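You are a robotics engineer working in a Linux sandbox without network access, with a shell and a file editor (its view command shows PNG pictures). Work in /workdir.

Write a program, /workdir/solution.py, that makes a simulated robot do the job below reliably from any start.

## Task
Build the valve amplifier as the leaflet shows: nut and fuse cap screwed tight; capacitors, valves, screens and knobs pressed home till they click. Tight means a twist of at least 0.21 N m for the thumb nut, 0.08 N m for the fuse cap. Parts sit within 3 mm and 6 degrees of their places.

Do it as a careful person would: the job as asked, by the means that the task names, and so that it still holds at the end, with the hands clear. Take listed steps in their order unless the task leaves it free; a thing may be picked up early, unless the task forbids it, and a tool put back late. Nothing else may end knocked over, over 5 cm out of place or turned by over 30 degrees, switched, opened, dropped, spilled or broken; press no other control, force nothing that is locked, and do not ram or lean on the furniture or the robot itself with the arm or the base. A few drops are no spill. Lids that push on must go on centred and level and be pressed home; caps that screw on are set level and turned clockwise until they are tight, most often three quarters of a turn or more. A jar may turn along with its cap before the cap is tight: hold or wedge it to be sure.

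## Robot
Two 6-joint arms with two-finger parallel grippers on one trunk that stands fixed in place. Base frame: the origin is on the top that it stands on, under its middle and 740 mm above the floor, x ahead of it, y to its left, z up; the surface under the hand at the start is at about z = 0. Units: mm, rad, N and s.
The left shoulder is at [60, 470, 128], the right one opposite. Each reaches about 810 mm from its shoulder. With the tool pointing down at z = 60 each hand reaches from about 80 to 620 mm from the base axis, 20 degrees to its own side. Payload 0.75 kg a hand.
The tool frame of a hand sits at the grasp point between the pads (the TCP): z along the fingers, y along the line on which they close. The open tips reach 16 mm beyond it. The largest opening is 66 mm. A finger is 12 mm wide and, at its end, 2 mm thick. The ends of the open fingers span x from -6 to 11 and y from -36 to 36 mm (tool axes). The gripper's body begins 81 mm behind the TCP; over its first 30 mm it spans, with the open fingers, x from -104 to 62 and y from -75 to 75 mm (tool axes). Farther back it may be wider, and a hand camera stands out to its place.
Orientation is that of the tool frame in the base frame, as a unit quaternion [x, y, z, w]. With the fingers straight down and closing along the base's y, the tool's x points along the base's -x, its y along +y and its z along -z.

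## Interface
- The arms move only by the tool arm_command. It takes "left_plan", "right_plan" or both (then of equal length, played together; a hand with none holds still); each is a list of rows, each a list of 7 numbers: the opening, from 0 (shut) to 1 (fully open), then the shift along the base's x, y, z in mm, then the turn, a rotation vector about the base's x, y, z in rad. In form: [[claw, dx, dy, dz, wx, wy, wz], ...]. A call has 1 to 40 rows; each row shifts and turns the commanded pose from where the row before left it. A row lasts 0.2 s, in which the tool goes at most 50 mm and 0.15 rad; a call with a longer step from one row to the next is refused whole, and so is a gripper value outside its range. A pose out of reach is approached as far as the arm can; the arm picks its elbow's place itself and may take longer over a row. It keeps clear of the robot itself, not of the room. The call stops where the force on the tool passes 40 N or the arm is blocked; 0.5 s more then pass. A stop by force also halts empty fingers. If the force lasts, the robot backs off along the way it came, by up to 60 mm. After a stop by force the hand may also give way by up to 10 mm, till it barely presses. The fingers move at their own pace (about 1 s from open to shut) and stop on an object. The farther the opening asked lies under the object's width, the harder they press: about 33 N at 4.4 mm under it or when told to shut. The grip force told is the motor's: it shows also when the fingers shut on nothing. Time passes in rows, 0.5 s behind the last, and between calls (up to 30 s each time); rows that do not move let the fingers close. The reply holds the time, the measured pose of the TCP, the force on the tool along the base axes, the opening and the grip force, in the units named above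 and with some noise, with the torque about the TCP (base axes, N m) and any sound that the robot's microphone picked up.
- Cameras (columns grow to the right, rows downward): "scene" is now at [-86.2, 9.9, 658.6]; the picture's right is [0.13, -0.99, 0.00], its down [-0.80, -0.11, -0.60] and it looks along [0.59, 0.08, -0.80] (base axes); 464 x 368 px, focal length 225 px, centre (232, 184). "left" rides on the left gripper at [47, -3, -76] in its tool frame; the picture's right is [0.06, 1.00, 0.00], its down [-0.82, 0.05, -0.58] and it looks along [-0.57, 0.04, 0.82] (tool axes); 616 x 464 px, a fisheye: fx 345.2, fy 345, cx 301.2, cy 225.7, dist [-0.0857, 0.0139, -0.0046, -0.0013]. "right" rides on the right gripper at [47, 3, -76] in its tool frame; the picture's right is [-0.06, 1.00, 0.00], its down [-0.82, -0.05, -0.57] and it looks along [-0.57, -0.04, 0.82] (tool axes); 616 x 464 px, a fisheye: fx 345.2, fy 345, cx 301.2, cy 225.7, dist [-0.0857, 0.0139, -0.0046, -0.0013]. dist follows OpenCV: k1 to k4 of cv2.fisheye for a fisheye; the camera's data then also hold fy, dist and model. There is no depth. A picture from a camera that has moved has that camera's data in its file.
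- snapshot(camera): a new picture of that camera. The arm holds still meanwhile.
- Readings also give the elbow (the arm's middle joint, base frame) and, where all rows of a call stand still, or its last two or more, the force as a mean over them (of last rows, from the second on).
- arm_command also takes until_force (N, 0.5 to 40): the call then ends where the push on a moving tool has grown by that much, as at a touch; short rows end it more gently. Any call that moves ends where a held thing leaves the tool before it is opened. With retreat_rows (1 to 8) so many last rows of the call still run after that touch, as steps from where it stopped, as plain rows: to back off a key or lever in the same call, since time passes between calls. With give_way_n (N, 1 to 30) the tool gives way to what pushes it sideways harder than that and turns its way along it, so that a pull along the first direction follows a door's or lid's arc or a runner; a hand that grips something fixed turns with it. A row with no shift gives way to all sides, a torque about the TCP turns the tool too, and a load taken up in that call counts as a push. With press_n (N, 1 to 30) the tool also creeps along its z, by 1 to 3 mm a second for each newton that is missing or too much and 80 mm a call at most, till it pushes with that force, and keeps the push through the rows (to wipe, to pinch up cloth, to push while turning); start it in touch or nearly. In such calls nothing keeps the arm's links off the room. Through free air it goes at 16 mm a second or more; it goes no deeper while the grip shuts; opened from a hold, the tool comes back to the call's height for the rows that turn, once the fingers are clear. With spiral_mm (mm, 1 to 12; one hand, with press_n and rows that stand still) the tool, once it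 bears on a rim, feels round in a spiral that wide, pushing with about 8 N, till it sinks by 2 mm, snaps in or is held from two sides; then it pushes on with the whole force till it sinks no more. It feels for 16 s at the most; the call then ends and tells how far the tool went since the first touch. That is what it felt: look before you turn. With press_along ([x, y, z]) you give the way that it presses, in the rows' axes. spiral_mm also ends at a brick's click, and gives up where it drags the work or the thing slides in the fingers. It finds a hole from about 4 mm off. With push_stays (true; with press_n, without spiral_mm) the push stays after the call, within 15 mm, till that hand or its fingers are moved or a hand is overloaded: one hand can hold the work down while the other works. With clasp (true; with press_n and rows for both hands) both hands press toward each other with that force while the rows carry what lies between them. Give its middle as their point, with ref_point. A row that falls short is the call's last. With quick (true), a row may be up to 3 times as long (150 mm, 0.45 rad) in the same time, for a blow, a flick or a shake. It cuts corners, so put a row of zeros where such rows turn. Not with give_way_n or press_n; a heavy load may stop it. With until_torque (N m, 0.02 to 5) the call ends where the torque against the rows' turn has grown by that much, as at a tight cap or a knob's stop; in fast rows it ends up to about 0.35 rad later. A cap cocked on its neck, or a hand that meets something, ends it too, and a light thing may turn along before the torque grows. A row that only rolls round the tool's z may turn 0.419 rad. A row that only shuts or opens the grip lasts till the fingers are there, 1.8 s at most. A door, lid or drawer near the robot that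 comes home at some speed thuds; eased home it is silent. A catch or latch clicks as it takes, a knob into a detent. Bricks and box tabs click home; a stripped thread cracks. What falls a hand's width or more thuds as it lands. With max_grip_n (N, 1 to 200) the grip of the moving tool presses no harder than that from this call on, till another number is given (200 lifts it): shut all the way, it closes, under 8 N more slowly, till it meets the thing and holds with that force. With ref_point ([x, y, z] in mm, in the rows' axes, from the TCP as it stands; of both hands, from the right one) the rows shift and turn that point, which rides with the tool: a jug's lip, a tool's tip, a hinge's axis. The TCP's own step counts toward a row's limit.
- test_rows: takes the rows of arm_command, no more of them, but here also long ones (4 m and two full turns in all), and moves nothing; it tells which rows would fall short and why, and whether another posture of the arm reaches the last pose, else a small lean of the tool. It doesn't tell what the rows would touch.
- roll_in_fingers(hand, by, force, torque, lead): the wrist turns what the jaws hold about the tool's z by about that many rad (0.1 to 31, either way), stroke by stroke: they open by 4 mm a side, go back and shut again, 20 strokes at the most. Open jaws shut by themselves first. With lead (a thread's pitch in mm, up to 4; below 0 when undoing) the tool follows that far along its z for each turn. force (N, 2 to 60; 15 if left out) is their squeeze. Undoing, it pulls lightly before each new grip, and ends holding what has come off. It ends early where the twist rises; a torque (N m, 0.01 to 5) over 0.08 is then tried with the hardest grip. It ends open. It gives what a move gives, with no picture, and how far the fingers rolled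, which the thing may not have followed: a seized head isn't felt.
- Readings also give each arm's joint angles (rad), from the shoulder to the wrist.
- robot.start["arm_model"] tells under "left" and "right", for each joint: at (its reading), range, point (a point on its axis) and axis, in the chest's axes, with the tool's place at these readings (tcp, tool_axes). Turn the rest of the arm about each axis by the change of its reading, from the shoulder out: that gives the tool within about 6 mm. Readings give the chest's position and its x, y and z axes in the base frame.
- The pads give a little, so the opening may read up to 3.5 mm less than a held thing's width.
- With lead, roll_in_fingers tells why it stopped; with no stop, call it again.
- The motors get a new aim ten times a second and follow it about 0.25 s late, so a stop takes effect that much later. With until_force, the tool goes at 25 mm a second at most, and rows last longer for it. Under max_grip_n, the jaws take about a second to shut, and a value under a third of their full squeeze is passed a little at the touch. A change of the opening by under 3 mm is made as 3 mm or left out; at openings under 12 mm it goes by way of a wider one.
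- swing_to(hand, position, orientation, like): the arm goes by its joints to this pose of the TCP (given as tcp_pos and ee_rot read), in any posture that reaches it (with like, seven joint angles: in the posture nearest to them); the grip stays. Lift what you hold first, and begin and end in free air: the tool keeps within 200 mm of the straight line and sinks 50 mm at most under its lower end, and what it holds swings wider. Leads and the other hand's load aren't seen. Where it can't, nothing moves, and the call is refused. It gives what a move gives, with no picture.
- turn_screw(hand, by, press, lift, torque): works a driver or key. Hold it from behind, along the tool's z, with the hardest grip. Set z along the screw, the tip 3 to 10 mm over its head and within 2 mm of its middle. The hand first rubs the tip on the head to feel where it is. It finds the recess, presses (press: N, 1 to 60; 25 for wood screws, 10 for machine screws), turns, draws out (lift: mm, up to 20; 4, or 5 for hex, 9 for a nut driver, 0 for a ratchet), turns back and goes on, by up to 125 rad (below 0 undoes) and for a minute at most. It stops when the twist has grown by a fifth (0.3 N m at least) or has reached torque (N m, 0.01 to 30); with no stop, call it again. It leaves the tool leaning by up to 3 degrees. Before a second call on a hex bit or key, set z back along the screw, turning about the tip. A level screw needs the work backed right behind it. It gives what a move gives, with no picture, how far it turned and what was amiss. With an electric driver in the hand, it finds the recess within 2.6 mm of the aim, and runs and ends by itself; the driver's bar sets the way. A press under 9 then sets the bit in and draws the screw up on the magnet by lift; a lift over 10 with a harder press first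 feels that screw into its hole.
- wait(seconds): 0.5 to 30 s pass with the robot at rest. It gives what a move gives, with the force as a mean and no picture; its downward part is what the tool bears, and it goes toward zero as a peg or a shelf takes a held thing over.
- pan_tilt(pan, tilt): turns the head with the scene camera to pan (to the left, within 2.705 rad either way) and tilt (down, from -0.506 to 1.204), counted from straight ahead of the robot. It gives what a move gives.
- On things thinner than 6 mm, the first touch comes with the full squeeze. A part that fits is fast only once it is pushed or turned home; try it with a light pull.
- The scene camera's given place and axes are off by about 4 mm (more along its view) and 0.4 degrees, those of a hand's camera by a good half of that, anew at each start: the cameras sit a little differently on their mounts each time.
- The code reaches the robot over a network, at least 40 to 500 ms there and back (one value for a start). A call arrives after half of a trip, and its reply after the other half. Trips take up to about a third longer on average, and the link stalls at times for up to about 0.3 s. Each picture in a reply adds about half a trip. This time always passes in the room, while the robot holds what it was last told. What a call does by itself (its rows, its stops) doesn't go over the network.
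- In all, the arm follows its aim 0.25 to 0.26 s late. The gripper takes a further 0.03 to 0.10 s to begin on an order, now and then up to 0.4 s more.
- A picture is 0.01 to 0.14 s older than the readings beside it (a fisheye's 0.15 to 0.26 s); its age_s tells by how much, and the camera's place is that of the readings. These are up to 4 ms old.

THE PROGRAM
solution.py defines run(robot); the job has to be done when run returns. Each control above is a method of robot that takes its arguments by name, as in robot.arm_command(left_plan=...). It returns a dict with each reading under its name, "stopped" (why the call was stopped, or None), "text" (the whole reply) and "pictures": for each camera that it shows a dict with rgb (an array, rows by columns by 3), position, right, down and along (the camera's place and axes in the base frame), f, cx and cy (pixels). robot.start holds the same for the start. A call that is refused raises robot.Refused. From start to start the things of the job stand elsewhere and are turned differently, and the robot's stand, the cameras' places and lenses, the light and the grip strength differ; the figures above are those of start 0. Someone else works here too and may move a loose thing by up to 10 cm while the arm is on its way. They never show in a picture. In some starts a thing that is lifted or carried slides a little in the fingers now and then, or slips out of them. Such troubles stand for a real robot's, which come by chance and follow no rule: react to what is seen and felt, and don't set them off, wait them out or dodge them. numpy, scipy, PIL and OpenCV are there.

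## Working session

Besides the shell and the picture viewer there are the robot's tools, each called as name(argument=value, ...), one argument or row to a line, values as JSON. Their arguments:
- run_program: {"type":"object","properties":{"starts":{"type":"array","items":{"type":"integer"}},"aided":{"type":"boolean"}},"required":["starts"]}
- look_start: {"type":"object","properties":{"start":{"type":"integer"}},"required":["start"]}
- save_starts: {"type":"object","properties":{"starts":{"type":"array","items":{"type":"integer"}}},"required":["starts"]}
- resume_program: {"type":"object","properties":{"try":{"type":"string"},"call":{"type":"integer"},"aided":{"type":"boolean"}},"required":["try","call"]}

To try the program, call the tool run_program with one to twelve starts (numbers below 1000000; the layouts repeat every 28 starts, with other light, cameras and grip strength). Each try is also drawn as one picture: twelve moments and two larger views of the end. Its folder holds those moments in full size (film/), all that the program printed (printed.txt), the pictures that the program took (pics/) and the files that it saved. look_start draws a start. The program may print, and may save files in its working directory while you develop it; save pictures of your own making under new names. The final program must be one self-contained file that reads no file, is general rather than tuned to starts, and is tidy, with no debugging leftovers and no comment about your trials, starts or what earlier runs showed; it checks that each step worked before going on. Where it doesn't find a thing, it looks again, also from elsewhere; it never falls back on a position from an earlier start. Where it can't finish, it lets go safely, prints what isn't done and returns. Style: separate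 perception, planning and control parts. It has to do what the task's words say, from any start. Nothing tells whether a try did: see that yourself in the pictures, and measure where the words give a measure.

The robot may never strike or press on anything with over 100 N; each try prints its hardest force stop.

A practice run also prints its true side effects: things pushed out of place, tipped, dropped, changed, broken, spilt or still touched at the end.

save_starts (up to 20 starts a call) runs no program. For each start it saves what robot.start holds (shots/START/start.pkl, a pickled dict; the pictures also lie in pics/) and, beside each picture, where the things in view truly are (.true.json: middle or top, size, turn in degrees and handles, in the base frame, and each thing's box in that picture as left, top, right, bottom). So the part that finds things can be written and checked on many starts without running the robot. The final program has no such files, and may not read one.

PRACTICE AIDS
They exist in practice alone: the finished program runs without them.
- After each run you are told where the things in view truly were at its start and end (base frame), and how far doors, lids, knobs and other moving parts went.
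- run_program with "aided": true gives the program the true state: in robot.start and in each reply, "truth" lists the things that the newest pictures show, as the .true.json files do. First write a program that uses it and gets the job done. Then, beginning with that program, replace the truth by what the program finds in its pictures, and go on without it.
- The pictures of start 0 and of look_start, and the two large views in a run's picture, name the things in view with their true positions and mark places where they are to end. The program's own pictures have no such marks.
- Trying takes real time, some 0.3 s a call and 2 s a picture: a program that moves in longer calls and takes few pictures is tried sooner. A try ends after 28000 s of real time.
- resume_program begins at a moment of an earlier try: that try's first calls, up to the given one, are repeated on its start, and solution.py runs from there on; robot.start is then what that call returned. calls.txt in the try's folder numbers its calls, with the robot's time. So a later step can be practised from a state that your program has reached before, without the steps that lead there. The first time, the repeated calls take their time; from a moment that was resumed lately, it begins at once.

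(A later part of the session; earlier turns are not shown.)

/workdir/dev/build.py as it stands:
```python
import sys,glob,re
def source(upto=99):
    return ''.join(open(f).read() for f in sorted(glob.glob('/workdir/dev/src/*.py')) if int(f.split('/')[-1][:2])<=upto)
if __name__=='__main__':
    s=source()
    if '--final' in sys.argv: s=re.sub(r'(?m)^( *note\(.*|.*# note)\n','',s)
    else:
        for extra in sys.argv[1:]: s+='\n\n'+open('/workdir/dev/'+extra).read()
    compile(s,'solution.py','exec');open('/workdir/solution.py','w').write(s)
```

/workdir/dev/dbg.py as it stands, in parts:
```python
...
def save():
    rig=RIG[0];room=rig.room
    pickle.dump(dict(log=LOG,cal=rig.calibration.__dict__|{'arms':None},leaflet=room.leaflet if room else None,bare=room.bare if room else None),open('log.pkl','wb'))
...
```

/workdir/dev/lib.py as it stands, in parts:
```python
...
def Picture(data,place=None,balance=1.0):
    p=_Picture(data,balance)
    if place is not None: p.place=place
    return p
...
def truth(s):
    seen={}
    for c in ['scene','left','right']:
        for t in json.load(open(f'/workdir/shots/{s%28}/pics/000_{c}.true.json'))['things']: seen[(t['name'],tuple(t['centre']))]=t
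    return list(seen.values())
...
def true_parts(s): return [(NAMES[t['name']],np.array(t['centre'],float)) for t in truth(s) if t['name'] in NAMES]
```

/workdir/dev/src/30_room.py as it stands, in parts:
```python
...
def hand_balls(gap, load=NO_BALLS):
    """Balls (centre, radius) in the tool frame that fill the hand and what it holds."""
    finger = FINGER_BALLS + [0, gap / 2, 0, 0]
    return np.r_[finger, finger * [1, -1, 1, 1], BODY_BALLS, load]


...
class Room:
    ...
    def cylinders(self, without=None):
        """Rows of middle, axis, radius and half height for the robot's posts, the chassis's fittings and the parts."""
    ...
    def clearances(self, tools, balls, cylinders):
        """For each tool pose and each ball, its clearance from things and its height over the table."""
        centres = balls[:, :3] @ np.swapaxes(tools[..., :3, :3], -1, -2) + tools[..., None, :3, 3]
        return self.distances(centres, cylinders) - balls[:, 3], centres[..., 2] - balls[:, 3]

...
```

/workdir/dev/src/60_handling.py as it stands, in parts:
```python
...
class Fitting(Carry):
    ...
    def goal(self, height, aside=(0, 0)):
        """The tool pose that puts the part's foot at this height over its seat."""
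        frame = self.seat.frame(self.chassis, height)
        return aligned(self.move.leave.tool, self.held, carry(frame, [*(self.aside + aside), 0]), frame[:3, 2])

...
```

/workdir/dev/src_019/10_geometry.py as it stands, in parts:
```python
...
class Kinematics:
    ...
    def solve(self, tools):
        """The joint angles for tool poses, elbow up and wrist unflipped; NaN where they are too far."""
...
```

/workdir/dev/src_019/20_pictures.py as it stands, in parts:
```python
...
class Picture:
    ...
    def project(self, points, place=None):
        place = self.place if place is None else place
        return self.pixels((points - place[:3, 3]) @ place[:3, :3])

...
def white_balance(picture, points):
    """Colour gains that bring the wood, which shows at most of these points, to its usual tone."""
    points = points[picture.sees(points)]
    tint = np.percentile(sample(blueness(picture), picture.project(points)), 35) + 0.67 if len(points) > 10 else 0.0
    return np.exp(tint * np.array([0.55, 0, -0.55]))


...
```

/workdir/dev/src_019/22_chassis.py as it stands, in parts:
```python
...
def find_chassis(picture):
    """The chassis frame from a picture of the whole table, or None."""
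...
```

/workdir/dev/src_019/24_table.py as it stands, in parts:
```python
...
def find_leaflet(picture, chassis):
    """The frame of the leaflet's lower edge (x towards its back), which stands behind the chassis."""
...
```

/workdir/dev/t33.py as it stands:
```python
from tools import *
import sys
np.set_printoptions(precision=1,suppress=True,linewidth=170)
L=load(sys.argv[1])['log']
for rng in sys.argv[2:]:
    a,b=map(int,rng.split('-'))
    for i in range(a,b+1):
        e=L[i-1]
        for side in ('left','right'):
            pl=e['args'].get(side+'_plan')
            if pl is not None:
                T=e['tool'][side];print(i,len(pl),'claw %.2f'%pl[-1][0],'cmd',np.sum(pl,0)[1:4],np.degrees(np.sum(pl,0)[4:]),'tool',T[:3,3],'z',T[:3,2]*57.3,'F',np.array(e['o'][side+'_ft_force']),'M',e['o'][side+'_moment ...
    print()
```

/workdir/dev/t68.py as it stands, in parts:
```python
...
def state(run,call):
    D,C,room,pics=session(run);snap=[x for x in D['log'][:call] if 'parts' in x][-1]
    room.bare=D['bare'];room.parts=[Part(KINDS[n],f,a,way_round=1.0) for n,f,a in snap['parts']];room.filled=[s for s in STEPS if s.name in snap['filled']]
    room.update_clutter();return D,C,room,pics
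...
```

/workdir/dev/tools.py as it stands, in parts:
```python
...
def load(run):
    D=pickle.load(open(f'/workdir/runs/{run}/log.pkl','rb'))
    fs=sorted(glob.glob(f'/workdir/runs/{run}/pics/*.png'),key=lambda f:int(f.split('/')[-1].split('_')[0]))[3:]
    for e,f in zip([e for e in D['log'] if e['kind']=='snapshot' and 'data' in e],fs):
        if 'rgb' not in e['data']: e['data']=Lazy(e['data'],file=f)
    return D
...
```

```bash
cd /workdir/dev; grep -n -B2 -A45 "class Arm" src/*.py | cut -d- -f3- | cut -c1-170 | head -90; cat > t88.py <<'E'
from t68 import *
np.set_printoptions(precision=1,suppress=True,linewidth=170)
D,C,room,pics=state('024_start330',577);L=D['log']
for n in (576,577,578,579):
    e=L[n-1];T=e['tool']['left'];q=C.arms['left'].solve(T)
    th,tb=room.clearances(T,hand_balls(18),room.cylinders())
    print(n,T[:3,3],'x',T[:3,0],'q',np.round(q,2),'min things',th.min(),th.argmin(),'table',tb.min(),tb.argmin(), np.array(e['o']['left_joint angles']).round(2).tolist())
print(room.leaflet[:3,3],room.leaflet[:3,0])
for e in L[560:590]:
    if 'truth' in e: print([(t[0],np.round(t[1])) for t in e['truth']]);break
E
python3 t88.py
```

```text
576 [590.5 236.5  66. ] x [-0.1 -1.   0.3] q [0.3 0.9 0.8 0.3 1.5 1.8] min things 23.309515795060264 38 table 49.214769511225725 14 [0.32, 0.87, 0.0, 0.75, 0.25, 1.49, 1.85]
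577 [577.7 300.9  50.2] x [-1.  -0.2  0.1] q [ 0.3  0.8  0.8 -0.   1.6  0.5] min things 35.49829864501953 14 table 33.388754239787495 14 [0.31, 0.86, 0.0, 0.82, -0.02, 1.59, 0.56]
578 [579.7 299.5  75.3] x [-1.  -0.2  0.1] q [ 0.3  0.9  0.7 -0.   1.6  0.5] min things 42.46328357513056 33 table 58.3875738126477 14 [0.32, 0.86, 0.0, 0.73, -0.02, 1.68, 0.55]
579 [583.6 340.8  44.4] x [0.  1.  0.2] q [ 0.3  0.8  0.9 -0.2  1.5 -1.2] min things 28.55836408262803 40 table 27.498732235729328 0 [0.32, 0.84, 0.0, 0.9, -0.23, 1.55, -1.15]
[464.6 -26.4   0. ] [ 1.  -0.1  0. ]
[('amplifier chassis', array([298.,   0.,  46.])), ('ring transformer', array([358., 108.,  55.])), ('clamp disc', array([357., 108.,  75.])), ('thumb nut', array([358., 108.,  88.])), ('blue capacitor', array([360., -45.,  63.])), ('blue capacitor', array([360.,  20.,  63.])), ('red rectifier valve', array([ 339., -208.,   13.])), ('large black valve', array([475., 426.,  16.])), ('large black valve', array([344., 231.,  16.])), ('small green valve', array([292.,  80.,  63.])), ('valve screen', array([ 502., -289.,   15.])), ('small green valve', array([292.,  28.,  63.])), ('valve screen', array([ 61., 135.,  15.])), ('small green valve', array([587., 241.,  10.])), ('valve screen', array([ 324., -286.,   15.])), ('red knob', array([234., 212.,  10.]))]
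```

```bash
cd /workdir/dev; ls /workdir/runs/024_start330/ /workdir/runs/024_start330/film; grep -E "^ *(576|577|578)[ .:]" /workdir/runs/024_start330/calls.txt | cut -c1-300; python3 - <<'E'
from tools import *
L=load('024_start330')['log']
e=L[576];print(e['text']);print({k:v for k,v in e['o'].items() if 'left' in k or k in('heard','stopped')})
print(np.round(e['args']['left_plan'],2)[:17])
E
```

```text
/workdir/runs/024_start330/:
calls.txt
film
film.png
log.pkl
notes.txt
pics
printed.txt
solution.py

/workdir/runs/024_start330/film:
00_0s.png
01_56s.png
02_154s.png
03_214s.png
04_338s.png
05_527s.png
06_804s.png
07_1048s.png
08_1290s.png
09_1507s.png
10_1858s.png
11_2276s.png
576 1177.6 s arm_command
577 1181.3 s arm_command
578 1183.0 s arm_command
stopped in row 15 (left hand): the arm was blocked (hand on something outside); the commanded pose is now the measured one
{'stopped': 'stopped in row 15 (left hand): the arm was blocked (hand on something outside); the commanded pose is now the measured one', 'left_tcp_pos': [573.7, 305.9, 48.9], 'left_ee_rot': [-0.12, 0.991, 0.034, -0.054], 'left_ft_force': [-13.3, 3.9, 0.1], 'left_moment': [0.12, 0.12, -0.03], 'left_finger_gap': 17.9, 'left_grasp_force': 33.3, 'left_joint angles': [0.314, 0.859, 0.0, 0.819, -0.016, 1.59, 0.555], "left joints allow a turn about the tool's z of": [3.491, -2.443], 'stopped in row 15 (left hand)': 'the arm was blocked (hand on something outside); the commanded pose is now the measured one'}
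[[ 0.000e+00 -2.750e+00  1.030e+00 -1.046e+01  1.000e-02  2.000e-02
  -4.000e-02]
 [ 0.000e+00 -3.300e+00  2.550e+00 -1.229e+01  1.000e-02  1.000e-02
  -9.000e-02]
 [ 0.000e+00 -5.100e-01  4.580e+00 -1.060e+00  2.000e-02 -3.000e-02
  -1.300e-01]
 [ 0.000e+00 -5.100e-01  4.610e+00 -9.700e-01  2.000e-02 -3.000e-02
  -1.300e-01]
 [ 0.000e+00 -5.100e-01  4.630e+00 -8.500e-01  2.000e-02 -2.000e-02
  -1.300e-01]
 [ 0.000e+00 -5.100e-01  4.640e+00 -7.500e-01  2.000e-02 -2.000e-02
  -1.300e-01]
 [ 0.000e+00 -5.000e-01  4.660e+00 -6.600e-01  2.000e-02 -2.000e-02
  -1.300e-01]
 [ 0.000e+00 -5.000e-01  4.670e+00 -5.500e-01  2.000e-02 -1.000e-02
  -1.300e-01]
 [ 0.000e+00 -5.000e-01  4.680e+00 -4.400e-01  2.000e-02 -1.000e-02
  -1.300e-01]
 [ 0.000e+00 -5.000e-01  4.690e+00 -3.400e-01  2.000e-02 -1.000e-02
  -1.300e-01]
 [ 0.000e+00 -4.900e-01  4.690e+00 -2.400e-01  2.000e-02 -0.000e+00
  -1.300e-01]
 [ 0.000e+00 -4.900e-01  4.700e+00 -1.300e-01  2.000e-02 -0.000e+00
  -1.300e-01]
 [ 0.000e+00 -4.900e-01  4.700e+00 -3.000e-02  2.000e-02  0.000e+00
  -1.300e-01]
 [ 0.000e+00 -4.800e-01  4.690e+00  7.000e-02  2.000e-02  0.000e+00
  -1.300e-01]
 [ 0.000e+00 -4.800e-01  4.690e+00  1.700e-01  2.000e-02  1.000e-02
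  -1.300e-01]
 [ 0.000e+00 -4.700e-01  4.680e+00  2.800e-01  2.000e-02  1.000e-02
  -1.300e-01]
 [ 0.000e+00 -4.600e-01  4.670e+00  3.800e-01  2.000e-02  1.000e-02
  -1.300e-01]]
```

```bash
cd /workdir/dev; ls /workdir/runs/024_start330/pics | awk -F_ '$1>=560 && $1<=590' | head; python3 - <<'E'
from PIL import Image
import glob
fs=[f for f in sorted(glob.glob('/workdir/runs/024_start330/pics/*.png'))]
print(len(fs),fs[:3],fs[-3:])
E
```

```text
564_left.json
564_left.png
567_right.json
567_right.png
580_right.json
580_right.png
164 ['/workdir/runs/024_start330/pics/000_left.png', '/workdir/runs/024_start330/pics/000_right.png', '/workdir/runs/024_start330/pics/000_scene.png'] ['/workdir/runs/024_start330/pics/977_right.png', '/workdir/runs/024_start330/pics/980_right.png', '/workdir/runs/024_start330/pics/994_left.png']
```

View /workdir/runs/024_start330/film/07_1048s.png

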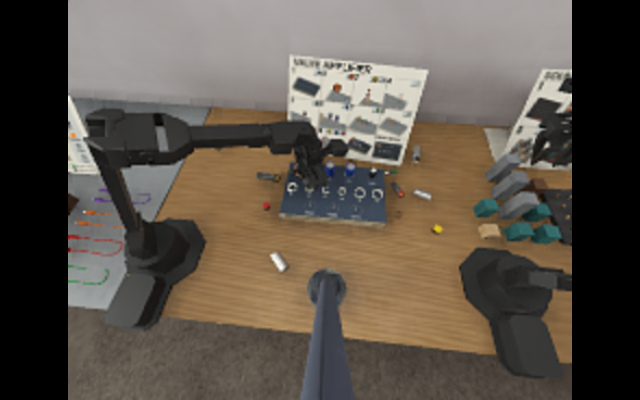

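```bash
cd /workdir/dev; cat lib.py | head -50; cat src/24_table.py; ls /workdir/shots/200/ /workdir/shots/200/pics; python3 - <<'E'
from PIL import Image
ims=[Image.open(f'/workdir/shots/{s}/pics/000_scene.png') for s in (22,201,205,213,230,241)]
W=Image.new('RGB',(464*3,368*2))
for i,m in enumerate(ims): W.paste(m,(i%3*464,i//3*368))
W.save('/workdir/v/a.png')
E
```

```text
import build,pickle,json,time,sys
exec(compile(build.source(),'lib_src','exec'))
def note(*a,**k): pass
_Picture=Picture
def Picture(data,place=None,balance=1.0):
    p=_Picture(data,balance)
    if place is not None: p.place=place
    return p
from tools import sheet,load,snaps
np.set_printoptions(precision=2,suppress=True,linewidth=170)
def truth(s):
    seen={}
    for c in ['scene','left','right']:
        for t in json.load(open(f'/workdir/shots/{s%28}/pics/000_{c}.true.json'))['things']: seen[(t['name'],tuple(t['centre']))]=t
    return list(seen.values())
def given(d):
    u,_,vt=np.linalg.svd(np.array([d['right'],d['down'],d['along']]).T);return pose(u@vt,d['position'])
def session(run):
    D=load(run);C=Calibration();C.__dict__.update({k:v for k,v in D['cal'].items() if k!='arms'})
    room=Room(C,D['leaflet']);pics=[]
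    for i,e in enumerate(D['log']):
        if 'joints' in e:
            T=C.tool(e['side'],e['joints']);P=Picture(e['data'],T@C.mount(e['side']),e.get('balance',1.0));P.block_fingers(T,e['gap']);P.taken=e['side'],e['joints'],e['gap'];P.tag=e['tag'];P.index=i+1;P.tool=T;pics.append(P)
    return D,C,room,pics
RUNS=['008_start0','008_start12','008_start25']+['009_start%d'%s for s in (1,15,22,9,18,23,27,2,19,7)]
NAMES={'ring transformer':TRANSFORMER,'clamp disc':DISC,'fuse':FUSE_STAND,'thumb nut':NUT,'blue capacitor':CAPACITOR,'red rectifier valve':RED_VALVE,'large black valve':BLACK_VALVE,'small green valve':GREEN_VALVE,'valve screen':SCREEN,'red knob':RED_KNOB,'blue knob':BLUE_KNOB,'yellow knob':YELLOW_KNOB,'fuse cap':FUSE_CAP}
def true_parts(s): return [(NAMES[t['name']],np.array(t['centre'],float)) for t in truth(s) if t['name'] in NAMES]


# =====================================================================================================
# Perception: the leaflet and the bare table
# =====================================================================================================

def find_leaflet(picture, chassis):
    """The frame of the leaflet's lower edge (x towards its back), which stands behind the chassis."""
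    width, height = LEAFLET_SIZE
    across, up = np.linspace(-width / 2, width / 2, 30), np.linspace(0, height, 20)
    border = np.array([(y, h, 0, s) for y in across for h, s in ((0, -1), (height, 1))]
                      + [(s * width / 2, h, s, 0) for h in up for s in (-1, 1)])
    flat = np.r_[border[:, :2] - 5 * border[:, 2:], border[:, :2] + 7 * border[:, 2:]]
    points = np.c_[flat[:, 1] * math.sin(LEAFLET_LEAN), flat[:, 0], flat[:, 1] * math.cos(LEAFLET_LEAN)]
    white = np.log(cv2.dilate(picture.smooth.min(-1), np.ones((2, 2))))

    def score(guesses):
        turned = points @ Rotation.from_rotvec(-guesses[:, 2:] * UP).as_matrix()
        sides = sample(white, picture.project(turned + np.c_[guesses[:, :2], np.zeros(len(guesses))][:, None]))
        return np.clip(sides[:, :len(border)] - sides[:, len(border):], -0.3, 0.3).sum(1)

    middle = np.array([530.0, chassis[1, 3], 0.0])
    guesses = middle + np.random.default_rng(0).uniform(-1, 1, (8000, 3)) * [130, 220, 0.2]
    (x, y, yaw), _ = climb(score, guesses, np.array([8, 12, 0.03]))
    return pose(rotation(UP * yaw), [x, y, 0])
/workdir/shots/200/:
pics
start.pkl

/workdir/shots/200/pics:
000_left.json
000_left.png
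000_left.true.json
000_right.json
000_right.png
000_right.true.json
000_scene.json
000_scene.png
000_scene.true.json
```

View /workdir/v/a.png

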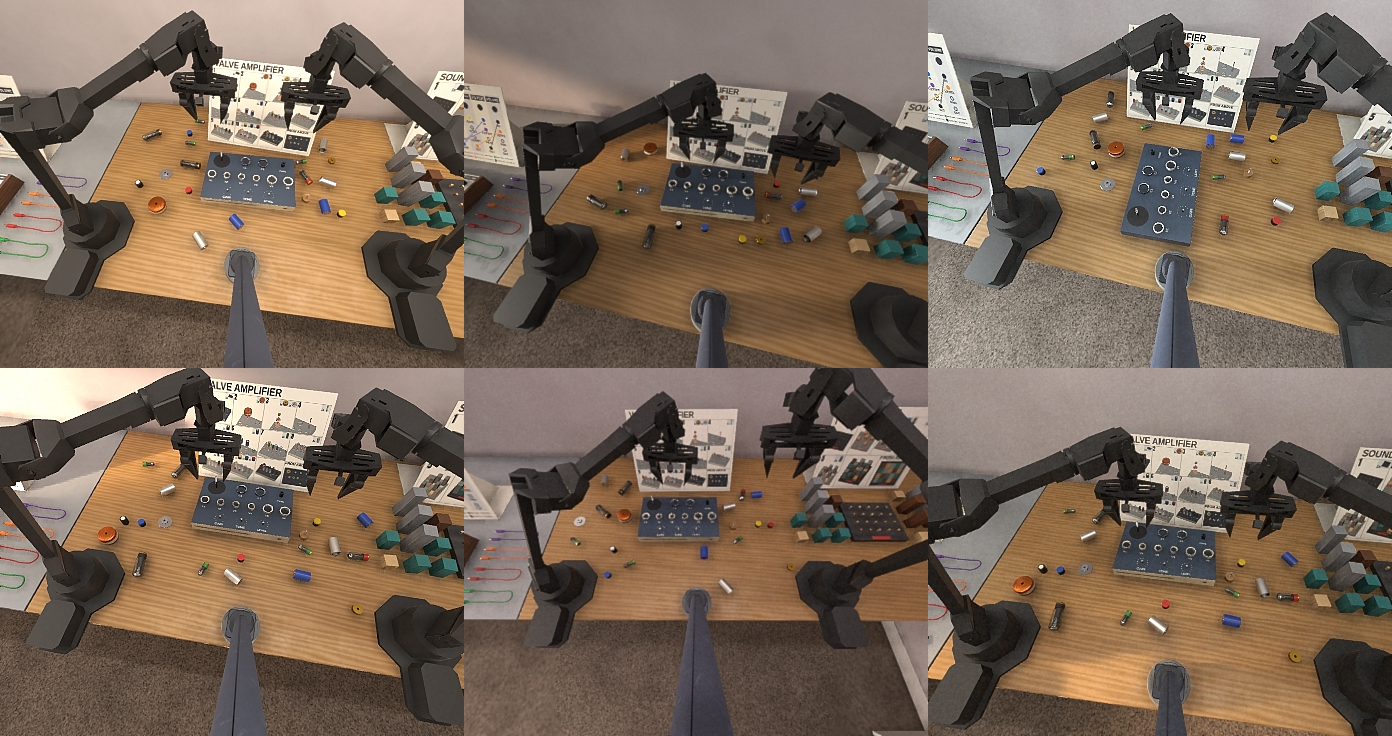

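```bash
cd /workdir/dev; grep -n -A22 "^def bare_cells" src/*.py | cut -d- -f3- | cut -c1-170; grep -n -A14 "^def white_balance" src/*.py | cut -d- -f3-| cut -c1-170; cat > t89.py <<'E'
from lib import *
import glob
ims=[]
for s in range(28):
    S=pickle.load(open(f'/workdir/shots/{s}/start.pkl','rb'));d=S['pictures']['scene']
    table=np.stack(np.meshgrid(np.arange(100,420,8.0),np.arange(-420,420,8.0),[0]),-1).reshape(-1,3)
    P=Picture(d,None,white_balance(Picture(d),table))
    tr=truth(s);lf=[t for t in tr if 'leaflet' in t['name']]
    g=np.stack(np.meshgrid(np.arange(400,850,2.0),np.arange(-600,600,4.0),[0],indexing='ij'),-1)[:,:,0]
    px=P.project(g).astype(np.float32);im=cv2.remap(d['rgb'],px[...,0],px[...,1],cv2.INTER_LINEAR).astype(float)
    wood=(im[...,0]-im[...,2])/(im.sum(-1)+1)
    w=cv2.GaussianBlur(wood,(0,0),1.5);dw=w[:-6]-w[6:]
    best=max(((np.clip(dw[np.clip((x0-406+yaw*g[0,:,1])/2,0,len(dw)-1).astype(int),np.arange(g.shape[1])],-0.03,0.08).sum(),x0,yaw) for x0 in range(560,830,2) for yaw in np.arange(-0.16,0.16,0.005)))
    ch=find_chassis(P);L=find_leaflet(P,ch) if ch is not None else None
    print(s,'edge x0 %d yaw %.3f'%(best[1],-best[2]),'score %.1f'%best[0],'leaflet',L[:2,3].round(),'yaw %.3f'%math.atan2(L[1,0],L[0,0]),'behind %.0f'%(best[1]+best[2]*L[1,3]-L[0,3]),lf and (lf[0]['centre'],lf[0].get('turn')),'farthest part',max(c[0] for k,c in true_parts(s)))
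E
OMP_NUM_THREADS=1 python3 t89.py
```

```text
src/26_parts.py:266:def bare_cells(picture, cells):
    """Which cells of the table the picture shows as bare wood."""
    rays = cells - picture.eye
    distance = np.linalg.norm(rays, axis=-1)
    wood = sample(cv2.blur(looks_of(picture)[WOOD], (3, 3)), picture.project(cells))
    return (wood > 0.1) & (distance < 650) & (rays[..., 2] < -0.35 * distance)
src/20_pictures.py:115:def white_balance(picture, points):
    """Colour gains that bring the wood, which shows at most of these points, to its usual tone."""
    points = points[picture.sees(points)]
    tint = np.percentile(sample(blueness(picture), picture.project(points)), 35) + 0.67 if len(points) > 10 else 0.0
    return np.exp(tint * np.array([0.55, 0, -0.55]))


class Scan:
    """Short lines across the edges that a model predicts, on which the real edges are looked for."""

    STEP = 0.25

    def __init__(self, pixels, along, towards, reach, blocked):
        across = unit(np.stack([-along[:, 1], along[:, 0]], 1))
        self.across = across * np.where((across * towards).sum(1) < 0, -1, 1)[:, None]
0 edge x0 702 yaw -0.110 score 6.4 leaflet [524.  84.] yaw -0.028 behind 187 [] farthest part 598.0
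1 edge x0 748 yaw -0.000 score 7.8 leaflet [529.  83.] yaw 0.045 behind 219 [] farthest part 610.0
2 edge x0 704 yaw 0.020 score 10.8 leaflet [471.  -4.] yaw 0.016 behind 233 [] farthest part 530.0
3 edge x0 706 yaw 0.010 score 8.7 leaflet [493.   8.] yaw -0.032 behind 213 [] farthest part 601.0
4 edge x0 746 yaw -0.000 score 6.4 leaflet [537.  38.] yaw 0.019 behind 209 [] farthest part 591.0
5 edge x0 750 yaw -0.005 score 7.9 leaflet [528.  74.] yaw -0.004 behind 223 [] farthest part 550.0
6 edge x0 766 yaw 0.010 score 8.8 leaflet [535.  60.] yaw 0.014 behind 231 [] farthest part 568.0
7 edge x0 756 yaw 0.005 score 6.0 leaflet [487.  68.] yaw 0.044 behind 268 [] farthest part 638.0
8 edge x0 756 yaw -0.000 score 11.2 leaflet [514.  18.] yaw 0.005 behind 242 [] farthest part 554.0
9 edge x0 576 yaw 0.160 score 6.9 leaflet [550.  77.] yaw 0.022 behind 14 [] farthest part 599.0
10 edge x0 768 yaw 0.010 score 6.8 leaflet [519.  49.] yaw -0.099 behind 248 [] farthest part 660.0
11 edge x0 746 yaw -0.000 score 7.8 leaflet [516.  45.] yaw 0.036 behind 230 [] farthest part 578.0
12 edge x0 714 yaw -0.055 score 6.5 leaflet [523. 111.] yaw 0.004 behind 197 [] farthest part 627.0
13 edge x0 738 yaw -0.000 score 8.9 leaflet [523.  71.] yaw 0.079 behind 215 [] farthest part 574.0
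14 edge x0 666 yaw 0.155 score 6.9 leaflet [517.  77.] yaw 0.002 behind 137 [] farthest part 580.0
15 edge x0 752 yaw 0.005 score 9.2 leaflet [525.  81.] yaw 0.029 behind 227 [] farthest part 591.0
16 edge x0 752 yaw -0.010 score 8.6 leaflet [527.  53.] yaw 0.011 behind 226 [] farthest part 571.0
17 edge x0 750 yaw 0.020 score 10.0 leaflet [529.  38.] yaw -0.029 behind 220 [] farthest part 552.0
18 edge x0 752 yaw -0.025 score 7.5 leaflet [501.  17.] yaw 0.021 behind 252 [] farthest part 491.0
19 edge x0 560 yaw 0.110 score 5.5 leaflet [541. 198.] yaw -0.001 behind -3 [] farthest part 553.0
20 edge x0 738 yaw 0.055 score 7.9 leaflet [538.  -2.] yaw 0.057 behind 200 [] farthest part 653.0
21 edge x0 700 yaw -0.000 score 9.1 leaflet [482. -19.] yaw 0.040 behind 218 [] farthest part 530.0
22 edge x0 698 yaw -0.000 score 12.0 leaflet [474. -33.] yaw -0.084 behind 224 [] farthest part 586.0
23 edge x0 754 yaw -0.000 score 8.2 leaflet [522.  34.] yaw 0.069 behind 232 [] farthest part 564.0
24 edge x0 704 yaw -0.005 score 10.8 leaflet [486. 103.] yaw -0.058 behind 218 [] farthest part 580.0
25 edge x0 758 yaw -0.020 score 9.6 leaflet [535. 312.] yaw 0.005 behind 229 [] farthest part 677.0
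26 edge x0 698 yaw 0.005 score 7.9 leaflet [489. -51.] yaw 0.043 behind 209 [] farthest part 522.0
27 edge x0 742 yaw -0.000 score 7.4 leaflet [530. 129.] yaw -0.005 behind 212 [] farthest part 571.0
```

```bash
cd /workdir/dev; cat > t90.py <<'E'
from lib import *
import glob,re
rows=[]
for d in sorted(glob.glob('/workdir/runs/024_start*')):
    run=d.split('/')[-1];L=load(run)['log'];N=open(d+'/notes.txt').read().split('\n')
    for a,b in zip(N,N[1:]):
        if '] plan ' in a and 'settled' in b:
            n0=int(a[1:].split()[0]);n1=int(b[1:].split()[0]);side=a.split()[3];k=int(b.split()[3])
            miss=[float(v) for v in re.findall(r'\[([^\]]*)\]',b)[1].split()]
            T0=L[n1-k-1]['tool'][side];T1=L[n1-1]['tool'][side];goal=T1[:3,3]+miss
            rows.append((np.hypot(*(goal[:2]-[60,470 if side=='left' else -470])),*(T0[:3,3]-goal)))
R=np.array(rows)
for lo in range(100,800,70):
    m=(R[:,0]>=lo)&(R[:,0]<lo+70)
    if m.any(): print(lo,m.sum(),'z',np.percentile(R[m,3],[0,10,50,90,100]),'xy',np.percentile(np.hypot(R[m,1],R[m,2]),[50,90,100]))
E
OMP_NUM_THREADS=1 python3 t90.py; grep -n -A75 "^class Arm" src/*.py | cut -d- -f3- | cut -c1-170 | head -5; grep -n "^class \|^def " src/10_geometry.py src/2*.py | cut -c1-110
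```

```text
100 5 z [-14.06  -7.19   4.55   7.46   9.2 ] xy [3.27 4.7  5.03]
170 25 z [ 1.64  2.23  5.37  8.88 13.41] xy [3.66 5.94 7.89]
240 66 z [-15.27   0.53   3.64   7.12  11.34] xy [ 3.49  6.12 11.61]
310 79 z [-19.65  -3.23   4.33   8.88  10.9 ] xy [ 2.94  6.86 15.01]
380 69 z [-20.34   0.82   4.7    8.98  12.8 ] xy [3.32 7.03 9.86]
450 73 z [-25.5  -18.3    1.83   5.82  10.53] xy [ 2.98  6.15 12.81]
520 77 z [-27.51 -19.24  -0.39   6.38  10.14] xy [ 3.41  6.95 15.01]
590 14 z [-18.86 -13.78  -0.45   5.87   6.22] xy [ 3.88  7.64 12.83]
660 4 z [-20.19 -18.4   -8.36  -1.68  -1.33] xy [2.39 3.3  3.42]
src/10_geometry.py:10:def unit(v):
src/10_geometry.py:14:def heading(angle):
src/10_geometry.py:18:def rotation(vector):
src/10_geometry.py:22:def rotation_vector(matrix):
src/10_geometry.py:26:def turn_between(a, b):
src/10_geometry.py:32:def pose(rot=None, place=(0, 0, 0)):
src/10_geometry.py:40:def inverse(frame):
src/10_geometry.py:44:def carry(frame, points):
src/10_geometry.py:48:def nudged(frame, step):
src/10_geometry.py:53:def shifted(frames, shift):
src/10_geometry.py:59:def step_between(start, end):
src/10_geometry.py:63:def square_to(axis):
src/10_geometry.py:69:def hand_turn(azimuth, lean=0.0):
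src/10_geometry.py:77:class Kinematics:
src/20_pictures.py:15:class Picture:
src/20_pictures.py:100:def sample(image, pixels, outside=0):
src/20_pictures.py:111:def blueness(picture):
src/20_pictures.py:115:def white_balance(picture, points):
src/20_pictures.py:122:class Scan:
src/20_pictures.py:151:def robust_fit(misses, start, spread, tolerance, rounds=4):
src/20_pictures.py:163:def camera_seat(pictures, mount):
src/20_pictures.py:186:def climb(score, guesses, spread, rounds=4, count=480):
src/22_chassis.py:7:class ChassisMarks:
src/22_chassis.py:36:def chassis_likeness(picture, blur):
src/22_chassis.py:57:def find_chassis(picture):
src/22_chassis.py:77:def search_chassis(picture, camera):
src/22_chassis.py:90:def slide_chassis(picture, camera, doubt):
src/22_chassis.py:103:def track_chassis(picture, camera, blocked, hidden, spread):
src/22_chassis.py:137:class Calibration:
src/24_table.py:7:def find_leaflet(picture, chassis):
src/26_parts.py:7:def tones(picture):
src/26_parts.py:22:def looks_of(picture):
src/26_parts.py:54:def cast(kind, feet, axes, eye, rays, grown=0.0):
src/26_parts.py:80:class Patch:
src/26_parts.py:113:def resting(kind, state, guesses, level=0.0):
src/26_parts.py:123:def fit_resting(picture, kind, state, middle, heading_guess, doubt, level=0.0, rays=500):
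src/26_parts.py:145:def rim_contrast(picture, stand):
src/26_parts.py:154:def way_round_by_ends(picture, tube):
src/26_parts.py:166:def seeds(picture, look, room):
src/26_parts.py:182:def find_loose(picture, room, kinds, any_state=False):
src/26_parts.py:204:def overlap(a, b):
src/26_parts.py:210:def refit(picture, part, doubt, rays=500):
src/26_parts.py:219:def seen_close(picture, part):
src/26_parts.py:230:def averaged(find, fits, eyes):
src/26_parts.py:245:def take_stock(pictures, room, wanted, known=(), any_state=False):
src/26_parts.py:266:def bare_cells(picture, cells):
src/27_edges.py:8:def edge_field(picture, blur):
src/27_edges.py:16:def outline(kind, eye):
src/27_edges.py:43:def fit_edges(picture, kind, frame, motions, pivot):
src/27_edges.py:72:def fit_held(picture, tool, kind, held):
```

```bash
cd /workdir/dev; sed -i 's/^            rows.append((np.hypot.*/&\n            if rows[-1][3]<-12 and len(sys.argv)>1: print(run,n0,n1,k,np.round(rows[-1]),a[a.index("plan"):][:60])/' t90.py; OMP_NUM_THREADS=1 python3 t90.py 1 | head -24; sed -n 77,146p src/10_geometry.py
```

```text
024_start321 626 630 3 [458.  -4.   4. -20.] plan left 0 0.03 16.00 [347.6 117.1  66.5] [ 0. -0.  1.] -> 
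024_start321 678 681 2 [376.   1.   7. -20.] plan left 0 0.02 16.00 [99.3 98.8 26. ] [0. 0. 1.] -> None
024_start321 717 719 1 [459.  -2.   2. -20.] plan left 0 0.03 16.00 [347.7 117.   66.2] [ 0. -0.  1.] -> 
024_start321 769 771 1 [374.  -0.   7. -19.] plan left 0 0.02 16.00 [ 96.9 101.   26. ] [0. 0. 1.] -> Non
024_start321 813 816 2 [314.   3.   3. -17.] plan left 0 0.03 16.00 [177.3 181.6  31. ] [0. 0. 1.] -> Non
024_start321 839 843 3 [344.  -3.   5. -20.] plan left 50 18.64 16.00 [378.8 340.5  15.5] [-0.4 -0.9  0. 
024_start322 675 677 1 [489.  -3.   4. -23.] plan left 0 0.04 16.00 [344.3  75.4  64.5] [-0. -0.  1.] -> 
024_start322 715 717 1 [408.  -4.  -1. -20.] plan left -55 16.92 16.00 [453.  431.8  14.5] [ 1.  -0.1  0.
024_start323 644 647 2 [482.  -6.   1. -23.] plan left 0 0.04 16.00 [390.2 123.1  65.9] [0. 0. 1.] -> Non
024_start323 693 696 2 [493.  -2.   2. -16.] plan left 0 0.02 16.00 [137.3 -13.4  26. ] [0. 0. 1.] -> Non
024_start323 779 782 2 [438.   1.  -0. -20.] plan left -10 2.92 16.00 [218.5  62.8  26. ] [0. 0. 1.] -> N
024_start323 805 809 3 [529.  -5.   3. -28.] plan left -61 20.25 16.00 [227.2 -42.   13. ] [0.5 0.9 0. ] 
024_start323 1049 1052 2 [546.   1.  -0. -16.] plan right -10 2.93 16.00 [387.2 -34.9  80.4] [-0. -0.  1.] 
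024_start323 1066 1068 1 [544.   2.  -1. -16.] plan right -20 6.64 16.00 [387.2 -34.9  80.4] [-0. -0.  1.] 
024_start324 507 510 2 [491.  -0.   5. -18.] plan right -61 30.38 16.00 [ 449.5 -192.7   10. ] [0.5 0.9 0
024_start324 644 646 1 [451.  -1.   4. -18.] plan left 0 0.03 16.00 [341.7 121.5  66.9] [ 0. -0.  1.] -> 
024_start324 714 719 4 [533.   1.   7. -19.] plan left 0 0.09 16.00 [101.4 -58.9  26. ] [0. 0. 1.] -> Non
024_start324 777 780 2 [538.   3.   4. -17.] plan left 0 0.04 16.00 [103.3 -63.6  26. ] [0. 0. 1.] -> Non
024_start324 823 826 2 [539.   6.   5. -21.] plan left 0 0.01 16.00 [139.9 -60.   31. ] [0. 0. 1.] -> Non
024_start324 847 849 1 [295.   4.   2. -14.] plan left -90 34.40 16.00 [244.9 253.5  15.5] [ 0.6 -0.8  0.
024_start327 433 436 2 [680.  -2.  -3. -14.] plan right 43 19.10 16.00 [457.4  95.1  10. ] [-0.2 -1.   0.
024_start327 676 680 3 [468.   2.   1. -13.] plan left -55 16.75 16.00 [181.4  24.5  14.5] [-0.7 -0.7  0.
024_start330 691 693 1 [460.  -2.   1. -19.] plan left 0 0.03 16.00 [295.1  78.   65.9] [ 0. -0.  1.] -> 
024_start330 744 746 1 [291.  -1.  -1. -15.] plan left 0 0.01 16.00 [ 56.9 182.   26. ] [0. 0. 1.] -> Non
class Kinematics:
    """An arm of ideal build: its six joint angles and its tool pose."""

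    UPPER_ARM = (59.55, 300.0)
    FOREARM = 300.0
    HAND = 199.7
    LOW = np.array([-3.05, -1.81, 0.035, -3.05, -1.83, -3.05])
    HIGH = np.array([3.05, 1.22, 3.10, 3.05, 2.199, 3.05])
    FLANGE = np.array([[0, 0, 1.0], [0, 1, 0], [-1, 0, 0]])

    def __init__(self, side):
        self.sign = 1 if side == "left" else -1
        self.shoulder = np.array([60.0, 470.0 * self.sign, 128.0])

    def chain(self, q):
        """The tool pose, with a point on each joint's axis and the axes."""
        s = self.sign
        axes = np.array([[0, 0, -s], [0, 1, 0], [0, 1, 0], [-s, 0, 0], [0, 1, 0], [-s, 0, 0]], float)
        links = ([0, 0, 0], [self.UPPER_ARM[0], 0, self.UPPER_ARM[1]], [self.FOREARM, 0, 0],
                 [0, 0, 0], [0, 0, 0], [self.HAND, 0, 0])
        rot, place, points = np.eye(3), self.shoulder, np.zeros((6, 3))
        for i, angle in enumerate(q - np.array([0, 0, math.pi / 2, 0, 0, 0])):
            turn = rotation(axes[i] * angle)
            points[i], axes[i] = place, rot @ axes[i]
            rot = rot @ turn
            place = place + rot @ links[i]
        return pose(rot @ self.FLANGE, place), points, axes

    def forward(self, q):
        return self.chain(q)[0]

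    def refine(self, q, place):
        """Sharpens coarse joint readings by the finer reading of the tool's place."""
        tool, points, axes = self.chain(q)
        slopes = np.cross(axes, tool[:3, 3] - points)
        return q + slopes @ np.linalg.solve(slopes.T @ slopes + 150 ** 2 * np.eye(3), place - tool[:3, 3])

    def wrist(self, tools):
        return tools[..., :3, 3] - self.HAND * tools[..., :3, 2] - self.shoulder

    def solve(self, tools):
        """The joint angles for tool poses, elbow up and wrist unflipped; NaN where they are too far."""
        x, y, z = np.moveaxis(self.wrist(tools), -1, 0)
        upper, span = math.hypot(*self.UPPER_ARM), np.sqrt(x * x + y * y + z * z)
        span = np.where((100 < span) & (span < upper + self.FOREARM), span, np.nan)
        bend, azimuth = math.atan2(*self.UPPER_ARM), np.arctan2(y, x)
        q2 = np.arctan2(np.hypot(x, y), z) - np.arccos((upper ** 2 + span ** 2 - self.FOREARM ** 2) / (2 * upper * span)) - bend
        q3 = math.pi - np.arccos((upper ** 2 + self.FOREARM ** 2 - span ** 2) / (2 * upper * self.FOREARM)) + bend
        c, s, level, rise = np.cos(azimuth), np.sin(azimuth), np.sin(q2 + q3), np.cos(q2 + q3)
        forearm = np.array([[c * level, s * level, rise], [-s, c, 0 * c], [-c * rise, -s * rise, level]])
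        m = np.moveaxis(forearm, (0, 1), (-2, -1)) @ tools[..., :3, :3] @ self.FLANGE.T
        roll, spin = np.arctan2(m[..., 1, 0], -m[..., 2, 0]), np.arctan2(m[..., 0, 1], m[..., 0, 2])
        pitch = np.arccos(np.clip(m[..., 0, 0], -1, 1))
        return np.stack([-self.sign * azimuth, q2, q3, -self.sign * roll, pitch, -self.sign * spin], -1)

    def ease(self, tools):
        """How many rad the poses leave to spare from every limit and from a straight wrist or elbow; below 0: too few."""
        q, wrist = self.solve(tools), self.wrist(tools)
        spare = np.minimum(q - self.LOW - [0.17, 0.17, 0.46, 0.17, 2.18, 0.17], self.HIGH - q - [0.17, 0.1, 0.1, 0.17, 0.12, 0.17])
        return np.nan_to_num(np.minimum(spare.min(-1), np.hypot(wrist[..., 0], wrist[..., 1]) / 110 - 1), nan=-1.0)

    def weight_torques(self, tool, points, axes):
        """What the links' weight asks of each joint, in N m."""
        masses = ((0.3 * points[1] + 0.7 * points[2], 0.79, 2), (0.6 * points[2] + 0.4 * points[4], 0.74, 3),
                  (0.55 * points[4] + 0.45 * tool[:3, 3], 0.75, 6))
        torques = np.zeros(6)
        for place, mass, joints in masses:
            arm = (place - points[:joints]) * 9.81e-3 * mass
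            torques[:joints] += axes[:joints, 1] * arm[:, 0] - axes[:joints, 0] * arm[:, 1]
        return torques
```

```bash
cd /workdir/dev; python3 t33.py 024_start321 677-683 812-817| cut -c1-150; grep -E "^\[(67[89]|68[0-3]) " /workdir/runs/024_start321/notes.txt | cut -c1-200; python3 - <<'E'
from tools import *
np.set_printoptions(precision=1,suppress=True,linewidth=170)
L=load('024_start321')['log']
print(L[678]['args']['left_plan'][:,1:4])
E
```

```text
677 15 claw 1.00 cmd [-163.1 -347.6 -138.6] [ -0.7   0.1 -75.2] tool [ 99.7 120.8  98.6] z [ -0.5   2.5 -57.2] F [-0.8  2.7  0.5] M [0.2, 0.06, -0.03]
679 5 claw 0.68 cmd [  2.3 -17.7 -44.3] [-0.   0.8 -7.6] tool [100.3 102.7  57.3] z [ -0.4   2.8 -57.2] F [-0.6  6.4  0.9] M [0.22, 0.09, 0.05] gap 44
680 5 claw 0.68 cmd [ 0.1 -8.5 31. ] [-4.4 -0.7 -0.5] tool [99.  94.1 79.7] z [  0.1  -0.6 -57.3] F [ 1.2 -1.3 -4.4] M [-0.2, 0.03, 0.05] gap 44.5 {}
681 4 claw 0.68 cmd [ 1.5  2.  -1. ] [0.7 0.4 0.5] tool [99.8 94.8 80.1] z [ -0.1  -0.3 -57.3] F [-0.5 -0.4 -3.6] M [-0.26, -0.13, 0.0] gap 44.5 {}
682 6 claw 0.68 cmd [ -0.9   2.5 -43.6] [ 1.8 -0.1 -0.6] tool [100.7  93.9  47.7] z [  0.2   0.2 -57.3] F [ 0.2 -0.5  3.2] M [0.22, 0.08, 0.02] gap 44
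683 5 claw 0.68 cmd [-1.8  1.5 -6.9] [-0.2  0.5  0.2] tool [100.   95.6  40.8] z [  0.    0.1 -57.3] F [0.3 0.  3. ] M [0.2, -0.02, -0.02] gap 44.5 {}

812 12 claw 1.00 cmd [ -91.8 -265.4 -132.9] [ -0.5   0.1 -60.2] tool [176.6 199.9 110.3] z [ -0.8   1.8 -57.3] F [ 0.4 -0.1  3.7] M [0.2, 0.06, -0.06]
814 5 claw 0.64 cmd [  4.6 -16.4 -39.3] [-0.2  0.7 -7.6] tool [181.3 181.8  70.1] z [ -0.8   2.  -57.3] F [ 0.2 -0.3  4.4] M [0.21, 0.1, 0.01] gap 42.
815 5 claw 0.64 cmd [-2.1 -5.1 25.8] [-3.4 -1.4  0.3] tool [177.6 180.8  88. ] z [  0.   -0.3 -57.3] F [ 1.1 -1.3 -4.2] M [-0.18, -0.1, -0.04] gap 42.
816 4 claw 0.64 cmd [ 1.4 -1.4 -5.6] [ 1.3  0.2 -0.2] tool [177.2 177.8  87. ] z [  0.1   0.1 -57.3] F [-1.9  4.5 -1.3] M [-0.11, 0.01, 0.03] gap 42.0
817 7 claw 0.64 cmd [  1.2   1.8 -39.6] [ 0.1  0.5 -0.2] tool [179.8 177.4  51.4] z [  0.2  -0.2 -57.3] F [-0.2 -0.6  3.8] M [0.17, 0.08, 0.0] gap 42.

[678 1315s] look valve screen standing fit 0.72 view 1.00 way 1.00 0.00 moved [-2.1 -0.4  0. ] turn 0.00
[678 1315s] plan left 0 0.02 16.00 [99.3 98.8 26. ] [0. 0. 1.] -> None
[681 1321s]    settled 2 [-0.2  1.  -3.1] [ 0.3 -0.1 -0.2]
[683 1325s] at False [-0.3  0.2  0.2] [0.3 0.  3. ]
[[  1.2   1.4 -13.4]
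 [  1.   -9.   -9.8]
 [  0.1 -10.  -21.1]
 [  0.    0.    0. ]
 [  0.    0.    0. ]]
```

```bash
cd /workdir/dev; python3 - <<'E'
from tools import *
import subprocess
L=load('024_start321')['log']
idx=[i+1 for i,e in enumerate(L) if 'press_n' in e['args']]
print(idx)
for n in idx[:3]:
    print(n,L[n-1]['text'],L[n-1]['o']['stopped'],[k for k in L[n-1]['o'] if 'left' not in k and 'right' not in k])
    print(subprocess.run(f'python3 t33.py 024_start321 {n-2}-{n+3} | cut -c1-190',shell=True,capture_output=True,text=True).stdout)
E
```

```text
[625, 716]
625  None ['stopped', 't', 'head pan, tilt']
623 5 claw 0.22 cmd [  2.5   0.6 -35.7] [ 1.9  0.9 -0.2] tool [349.7 115.5 119.9] z [  0.9  -0.6 -57.3] F [ 0.5 -1.2  3. ] M [0.11, 0.22, 0.0] gap 14.6 {}
624 8 claw 0.22 cmd [ -0.5  -0.7 -13.4] [-0.3  0.4  0.1] tool [350.4 113.  109.6] z [  0.7  -1.  -57.3] F [ 1.3 -1.7 11.5] M [0.24, 0.09, 0.05] gap 14.6 {}
625 12 claw 0.22 cmd [0. 0. 0.] [0. 0. 0.] tool [352.2 111.8 110.6] z [  2.   -2.5 -57.2] F [-1.   0.7 27.5] M [0.32, 0.14, 0.02] gap 14.6 {'press_n': 24}
626 4 claw 0.22 cmd [-2.  -3.5 44.5] [-2.5 -3.1 -0.2] tool [347.3 113.9 123. ] z [  2.4  -2.2 -57.2] F [ 0.9  0.3 -3.3] M [-0.2, -0.04, -0.02] gap 14.6 {}
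627 5 claw 0.68 cmd [ -0.8   6.3 -36.8] [ 5.1  5.2 -2.2] tool [345.5 119.1  97.5] z [ -1.6   2.  -57.2] F [-5.6  6.6 -1.3] M [-0.1, -0.15, -0.03] gap 44.5 {}
628 5 claw 0.68 cmd [ 3.4 -3.2 32.2] [-3.  -2.7 -0.3] tool [348.8 116.7 117.3] z [  0.1   0.2 -57.3] F [ 2.1 -1.8 -4.1] M [-0.01, -0.07, 0.01] gap 44.5 {}


716  None ['stopped', 't', 'head pan, tilt']
714 4 claw 0.22 cmd [-1.2  1.8  0.7] [ 0.2  0.5 -0.4] tool [349.2 115.4 116.4] z [ -0.5   0.7 -57.3] F [-2.   2.9  0.5] M [-0.2, -0.11, 0.04] gap 14.1 {}
715 7 claw 0.22 cmd [  1.6  -1.8 -10.9] [-0.4 -0.2  0.2] tool [349.1 114.1 109.7] z [ -0.5   0.2 -57.3] F [-0.1  0.1  8.6] M [0.16, 0.01, 0.03] gap 14.1 {}
716 12 claw 0.22 cmd [0. 0. 0.] [0. 0. 0.] tool [351.  113.  110.4] z [  0.7  -1.3 -57.3] F [-1.4  2.2 25.6] M [0.11, 0.12, 0.07] gap 14.3 {'press_n': 24}
717 5 claw 0.22 cmd [ 0.3 -2.2 65.1] [-3.1 -2.7 -0.3] tool [349.6 114.1 141.4] z [  0.8  -1.3 -57.3] F [ 0.9 -1.2 -3.4] M [-0.18, -0.05, 0.02] gap 14.1 {}
718 5 claw 0.68 cmd [ -1.5   3.7 -57.7] [ 4.5  3.8 -2.4] tool [347.9 116.7  97.6] z [ -1.6   2.  -57.2] F [ 0.7 -0.7  3.9] M [0.19, 0.11, -0.02] gap 45.1 {}
719 6 claw 0.68 cmd [ 1.9 -2.8 35.1] [-3.3 -2.5  0. ] tool [348.9 115.  120.8] z [ -0.1  -0.1 -57.3] F [ 0.2 -0.6 -3.9] M [-0.12, -0.18, -0.01] gap 45.1 {}
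```

```bash
cd /workdir/runs; for d in 02[2-4]*; do [ -f $d/notes.txt ] && grep -E -B1 "\] steady" $d/notes.txt | grep -E "snap|click" | sed "s/^/$d /" | cut -c1-150; done; echo; grep -c "\] steady" 024*/notes.txt | tr '\n' ' '; echo; grep -h -A8 "ON TOP" 024*/notes.txt | grep -E "ON TOP|snap|click|steady|push" | cut -c1-110 | head -70
```

```text
024_start321/notes.txt:2 024_start322/notes.txt:1 024_start323/notes.txt:2 024_start324/notes.txt:1 024_start327/notes.txt:2 024_start330/notes.txt:2 024_start331/notes.txt:1 024_start333/notes.txt:1 024_start335/notes.txt:1 024_start341/notes.txt:1 024_start345/notes.txt:0 024_start346/notes.txt:1 
[613 1195s] ON TOP
[617 1202s] push 14 [-0.5  1.1  1.5] [ 3.1 -1.8 19.1] 14.60
[618 1204s] push 20 [-0.5  1.3  1.4] [ 4.5 -4.  25.4] 14.60
[619 1206s] push 26 [-0.5  1.3  1.6] [ 3.4 -3.9 30.4] 14.60
[621 1209s] ON TOP
[625 1217s] steady [ 2.5 -3.2  2.1] [-1.   0.7 27.5]
[702 1357s] ON TOP
[708 1368s] push 14 [1.2 0.1 1.4] [-1.   1.9 17.3] 14.30
[709 1370s] push 20 [1.2 0.3 1.4] [ 2.6 -2.9 32.7] 14.30
[711 1373s] ON TOP
[716 1382s] steady [ 1.2 -1.6  2.2] [-1.4  2.2 25.6]
[661 1306s] ON TOP
[666 1315s] push 14 [0.2 0.3 1.6] [ 3.8 -5.1 20.9] 14.20
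[667 1316s] push 20 [0.2 0.4 1.7] [ 1.1 -2.4 24.5] 14.20
[668 1318s] push 26 [0.2 0.3 1.7] [ 0.4 -1.3 29.3] 14.20
[670 1322s] ON TOP
[674 1329s] steady [-0.  -0.6  2.4] [-1.9  2.8 26.5]
[626 1300s] ON TOP
[632 1311s] push 14 [ 0.8 -0.1  1.1] [ 1.3 -0.4 18.7] 14.80
[633 1313s] push 20 [0.8 0.1 1.2] [-0.3 -0.2 19.3] 14.80
[634 1315s] push 26 [0.8 0.1 1.1] [ 4.9 -4.  30.6] 14.80
[636 1318s] ON TOP
[643 1331s] steady [ 2.  -1.   2.1] [-3.   3.3 25.4]
[1026 2098s] ON TOP
[1032 2110s] push 14 [ -6.4  -7.9 -21.6] [2.5 1.1 3.3] 15.80
[1033 2113s] push 20 [ -8.3 -11.5 -55.5] [0.8 1.6 2.8] 15.80
[1035 2116s] ON TOP
[1039 2124s] steady [  2.5  -1.5 -59.2] [0.7 1.7 2.8]
[628 1368s] ON TOP
[632 1376s] push 14 [-0.7  0.3  0.7] [ 1.1 -2.3 21.8] 14.70
[633 1378s] push 20 [-0.7  0.4  0.8] [ 0.   0.  26.8] 14.70
[634 1380s] push 26 [-0.7  0.5  0.7] [ 5.8 -8.  36.5] 14.70
[636 1384s] ON TOP
[643 1397s] steady [0.2 0.6 0.8] [-4.8  4.1 26.5]
[548 1095s] ON TOP
[554 1105s] push 14 [-0.1  0.2  1.7] [ 1.  -4.  21.3] 14.50
[555 1107s] push 20 [0.  0.3 1.6] [ 0.5 -3.4 25.2] 14.50
[556 1109s] push 26 [0.  0.2 1.6] [ 1.  -7.8 33.5] 14.50
[558 1112s] ON TOP
[562 1120s] steady [ 0.5 -1.2  2.2] [ 0.8  5.3 26.5]
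[617 1209s] ON TOP
[622 1218s] push 14 [-1.2  1.3  1.3] [-1.5  0.2 23.9] 14.20
[623 1220s] push 20 [-1.2  1.3  1.3] [-0.8 -0.6 25.8] 14.20
[624 1221s] push 26 [-1.2  1.3  1.2] [ 2.2 -6.6 37.3] 14.20
[626 1224s] ON TOP
[630 1232s] steady [ 0.5 -0.4  1.3] [-1.8  6.  26.7]
[678 1383s] ON TOP
[682 1390s] push 14 [ 0.3 -0.4  1.2] [ 1.1 -1.5 20.6] 14.80
[683 1392s] push 20 [ 0.4 -0.4  1.2] [ 2.2 -4.5 26.6] 14.80
[684 1394s] push 26 [ 0.4 -0.3  1.2] [ 3.8 -6.8 31.3] 14.80
[686 1398s] ON TOP
[690 1406s] steady [ 1.  -0.1  1.6] [-2.9  5.2 25.3]
[775 1565s] ON TOP
[781 1576s] push 14 [-0.1 -0.9  1.3] [ 2.6 -4.2 21.7] 14.00
[782 1578s] push 20 [-0.1 -0.8  1.3] [ 3.9 -5.2 31.5] 14.00
[784 1581s] ON TOP
[789 1591s] steady [ 1.8 -2.2  2.2] [-1.4  3.9 27. ]
[568 1149s] ON TOP
[576 1163s] push 14 [-0.7 -0.8  1.5] [-2.2 -5.1 17.8] 14.90
[577 1164s] push 20 [-0.7 -0.8  1.5] [ 1.5  5.5 26.9] 14.90
[578 1166s] push 26 [-0.8 -0.8  1.5] [ 0.8  2.9 31.9] 14.90
[580 1170s] ON TOP
[586 1181s] steady [0.7 1.5 2.5] [-0.5 -0.4 27.9]
[570 1137s] ON TOP
[574 1144s] push 14 [0.  0.8 1.2] [ 2.4 -1.1 16.6] 14.70
[575 1146s] push 20 [0.  0.8 1.1] [ 6.2 -4.7 27.4] 14.70
[576 1148s] push 26 [0.  0.8 1.1] [ 6.4 -4.2 30.3] 14.70
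[578 1151s] ON TOP
[583 1160s] steady [ 1.2 -0.2  1.2] [-3.7  2.5 27.1]
[670 1306s] ON TOP
```

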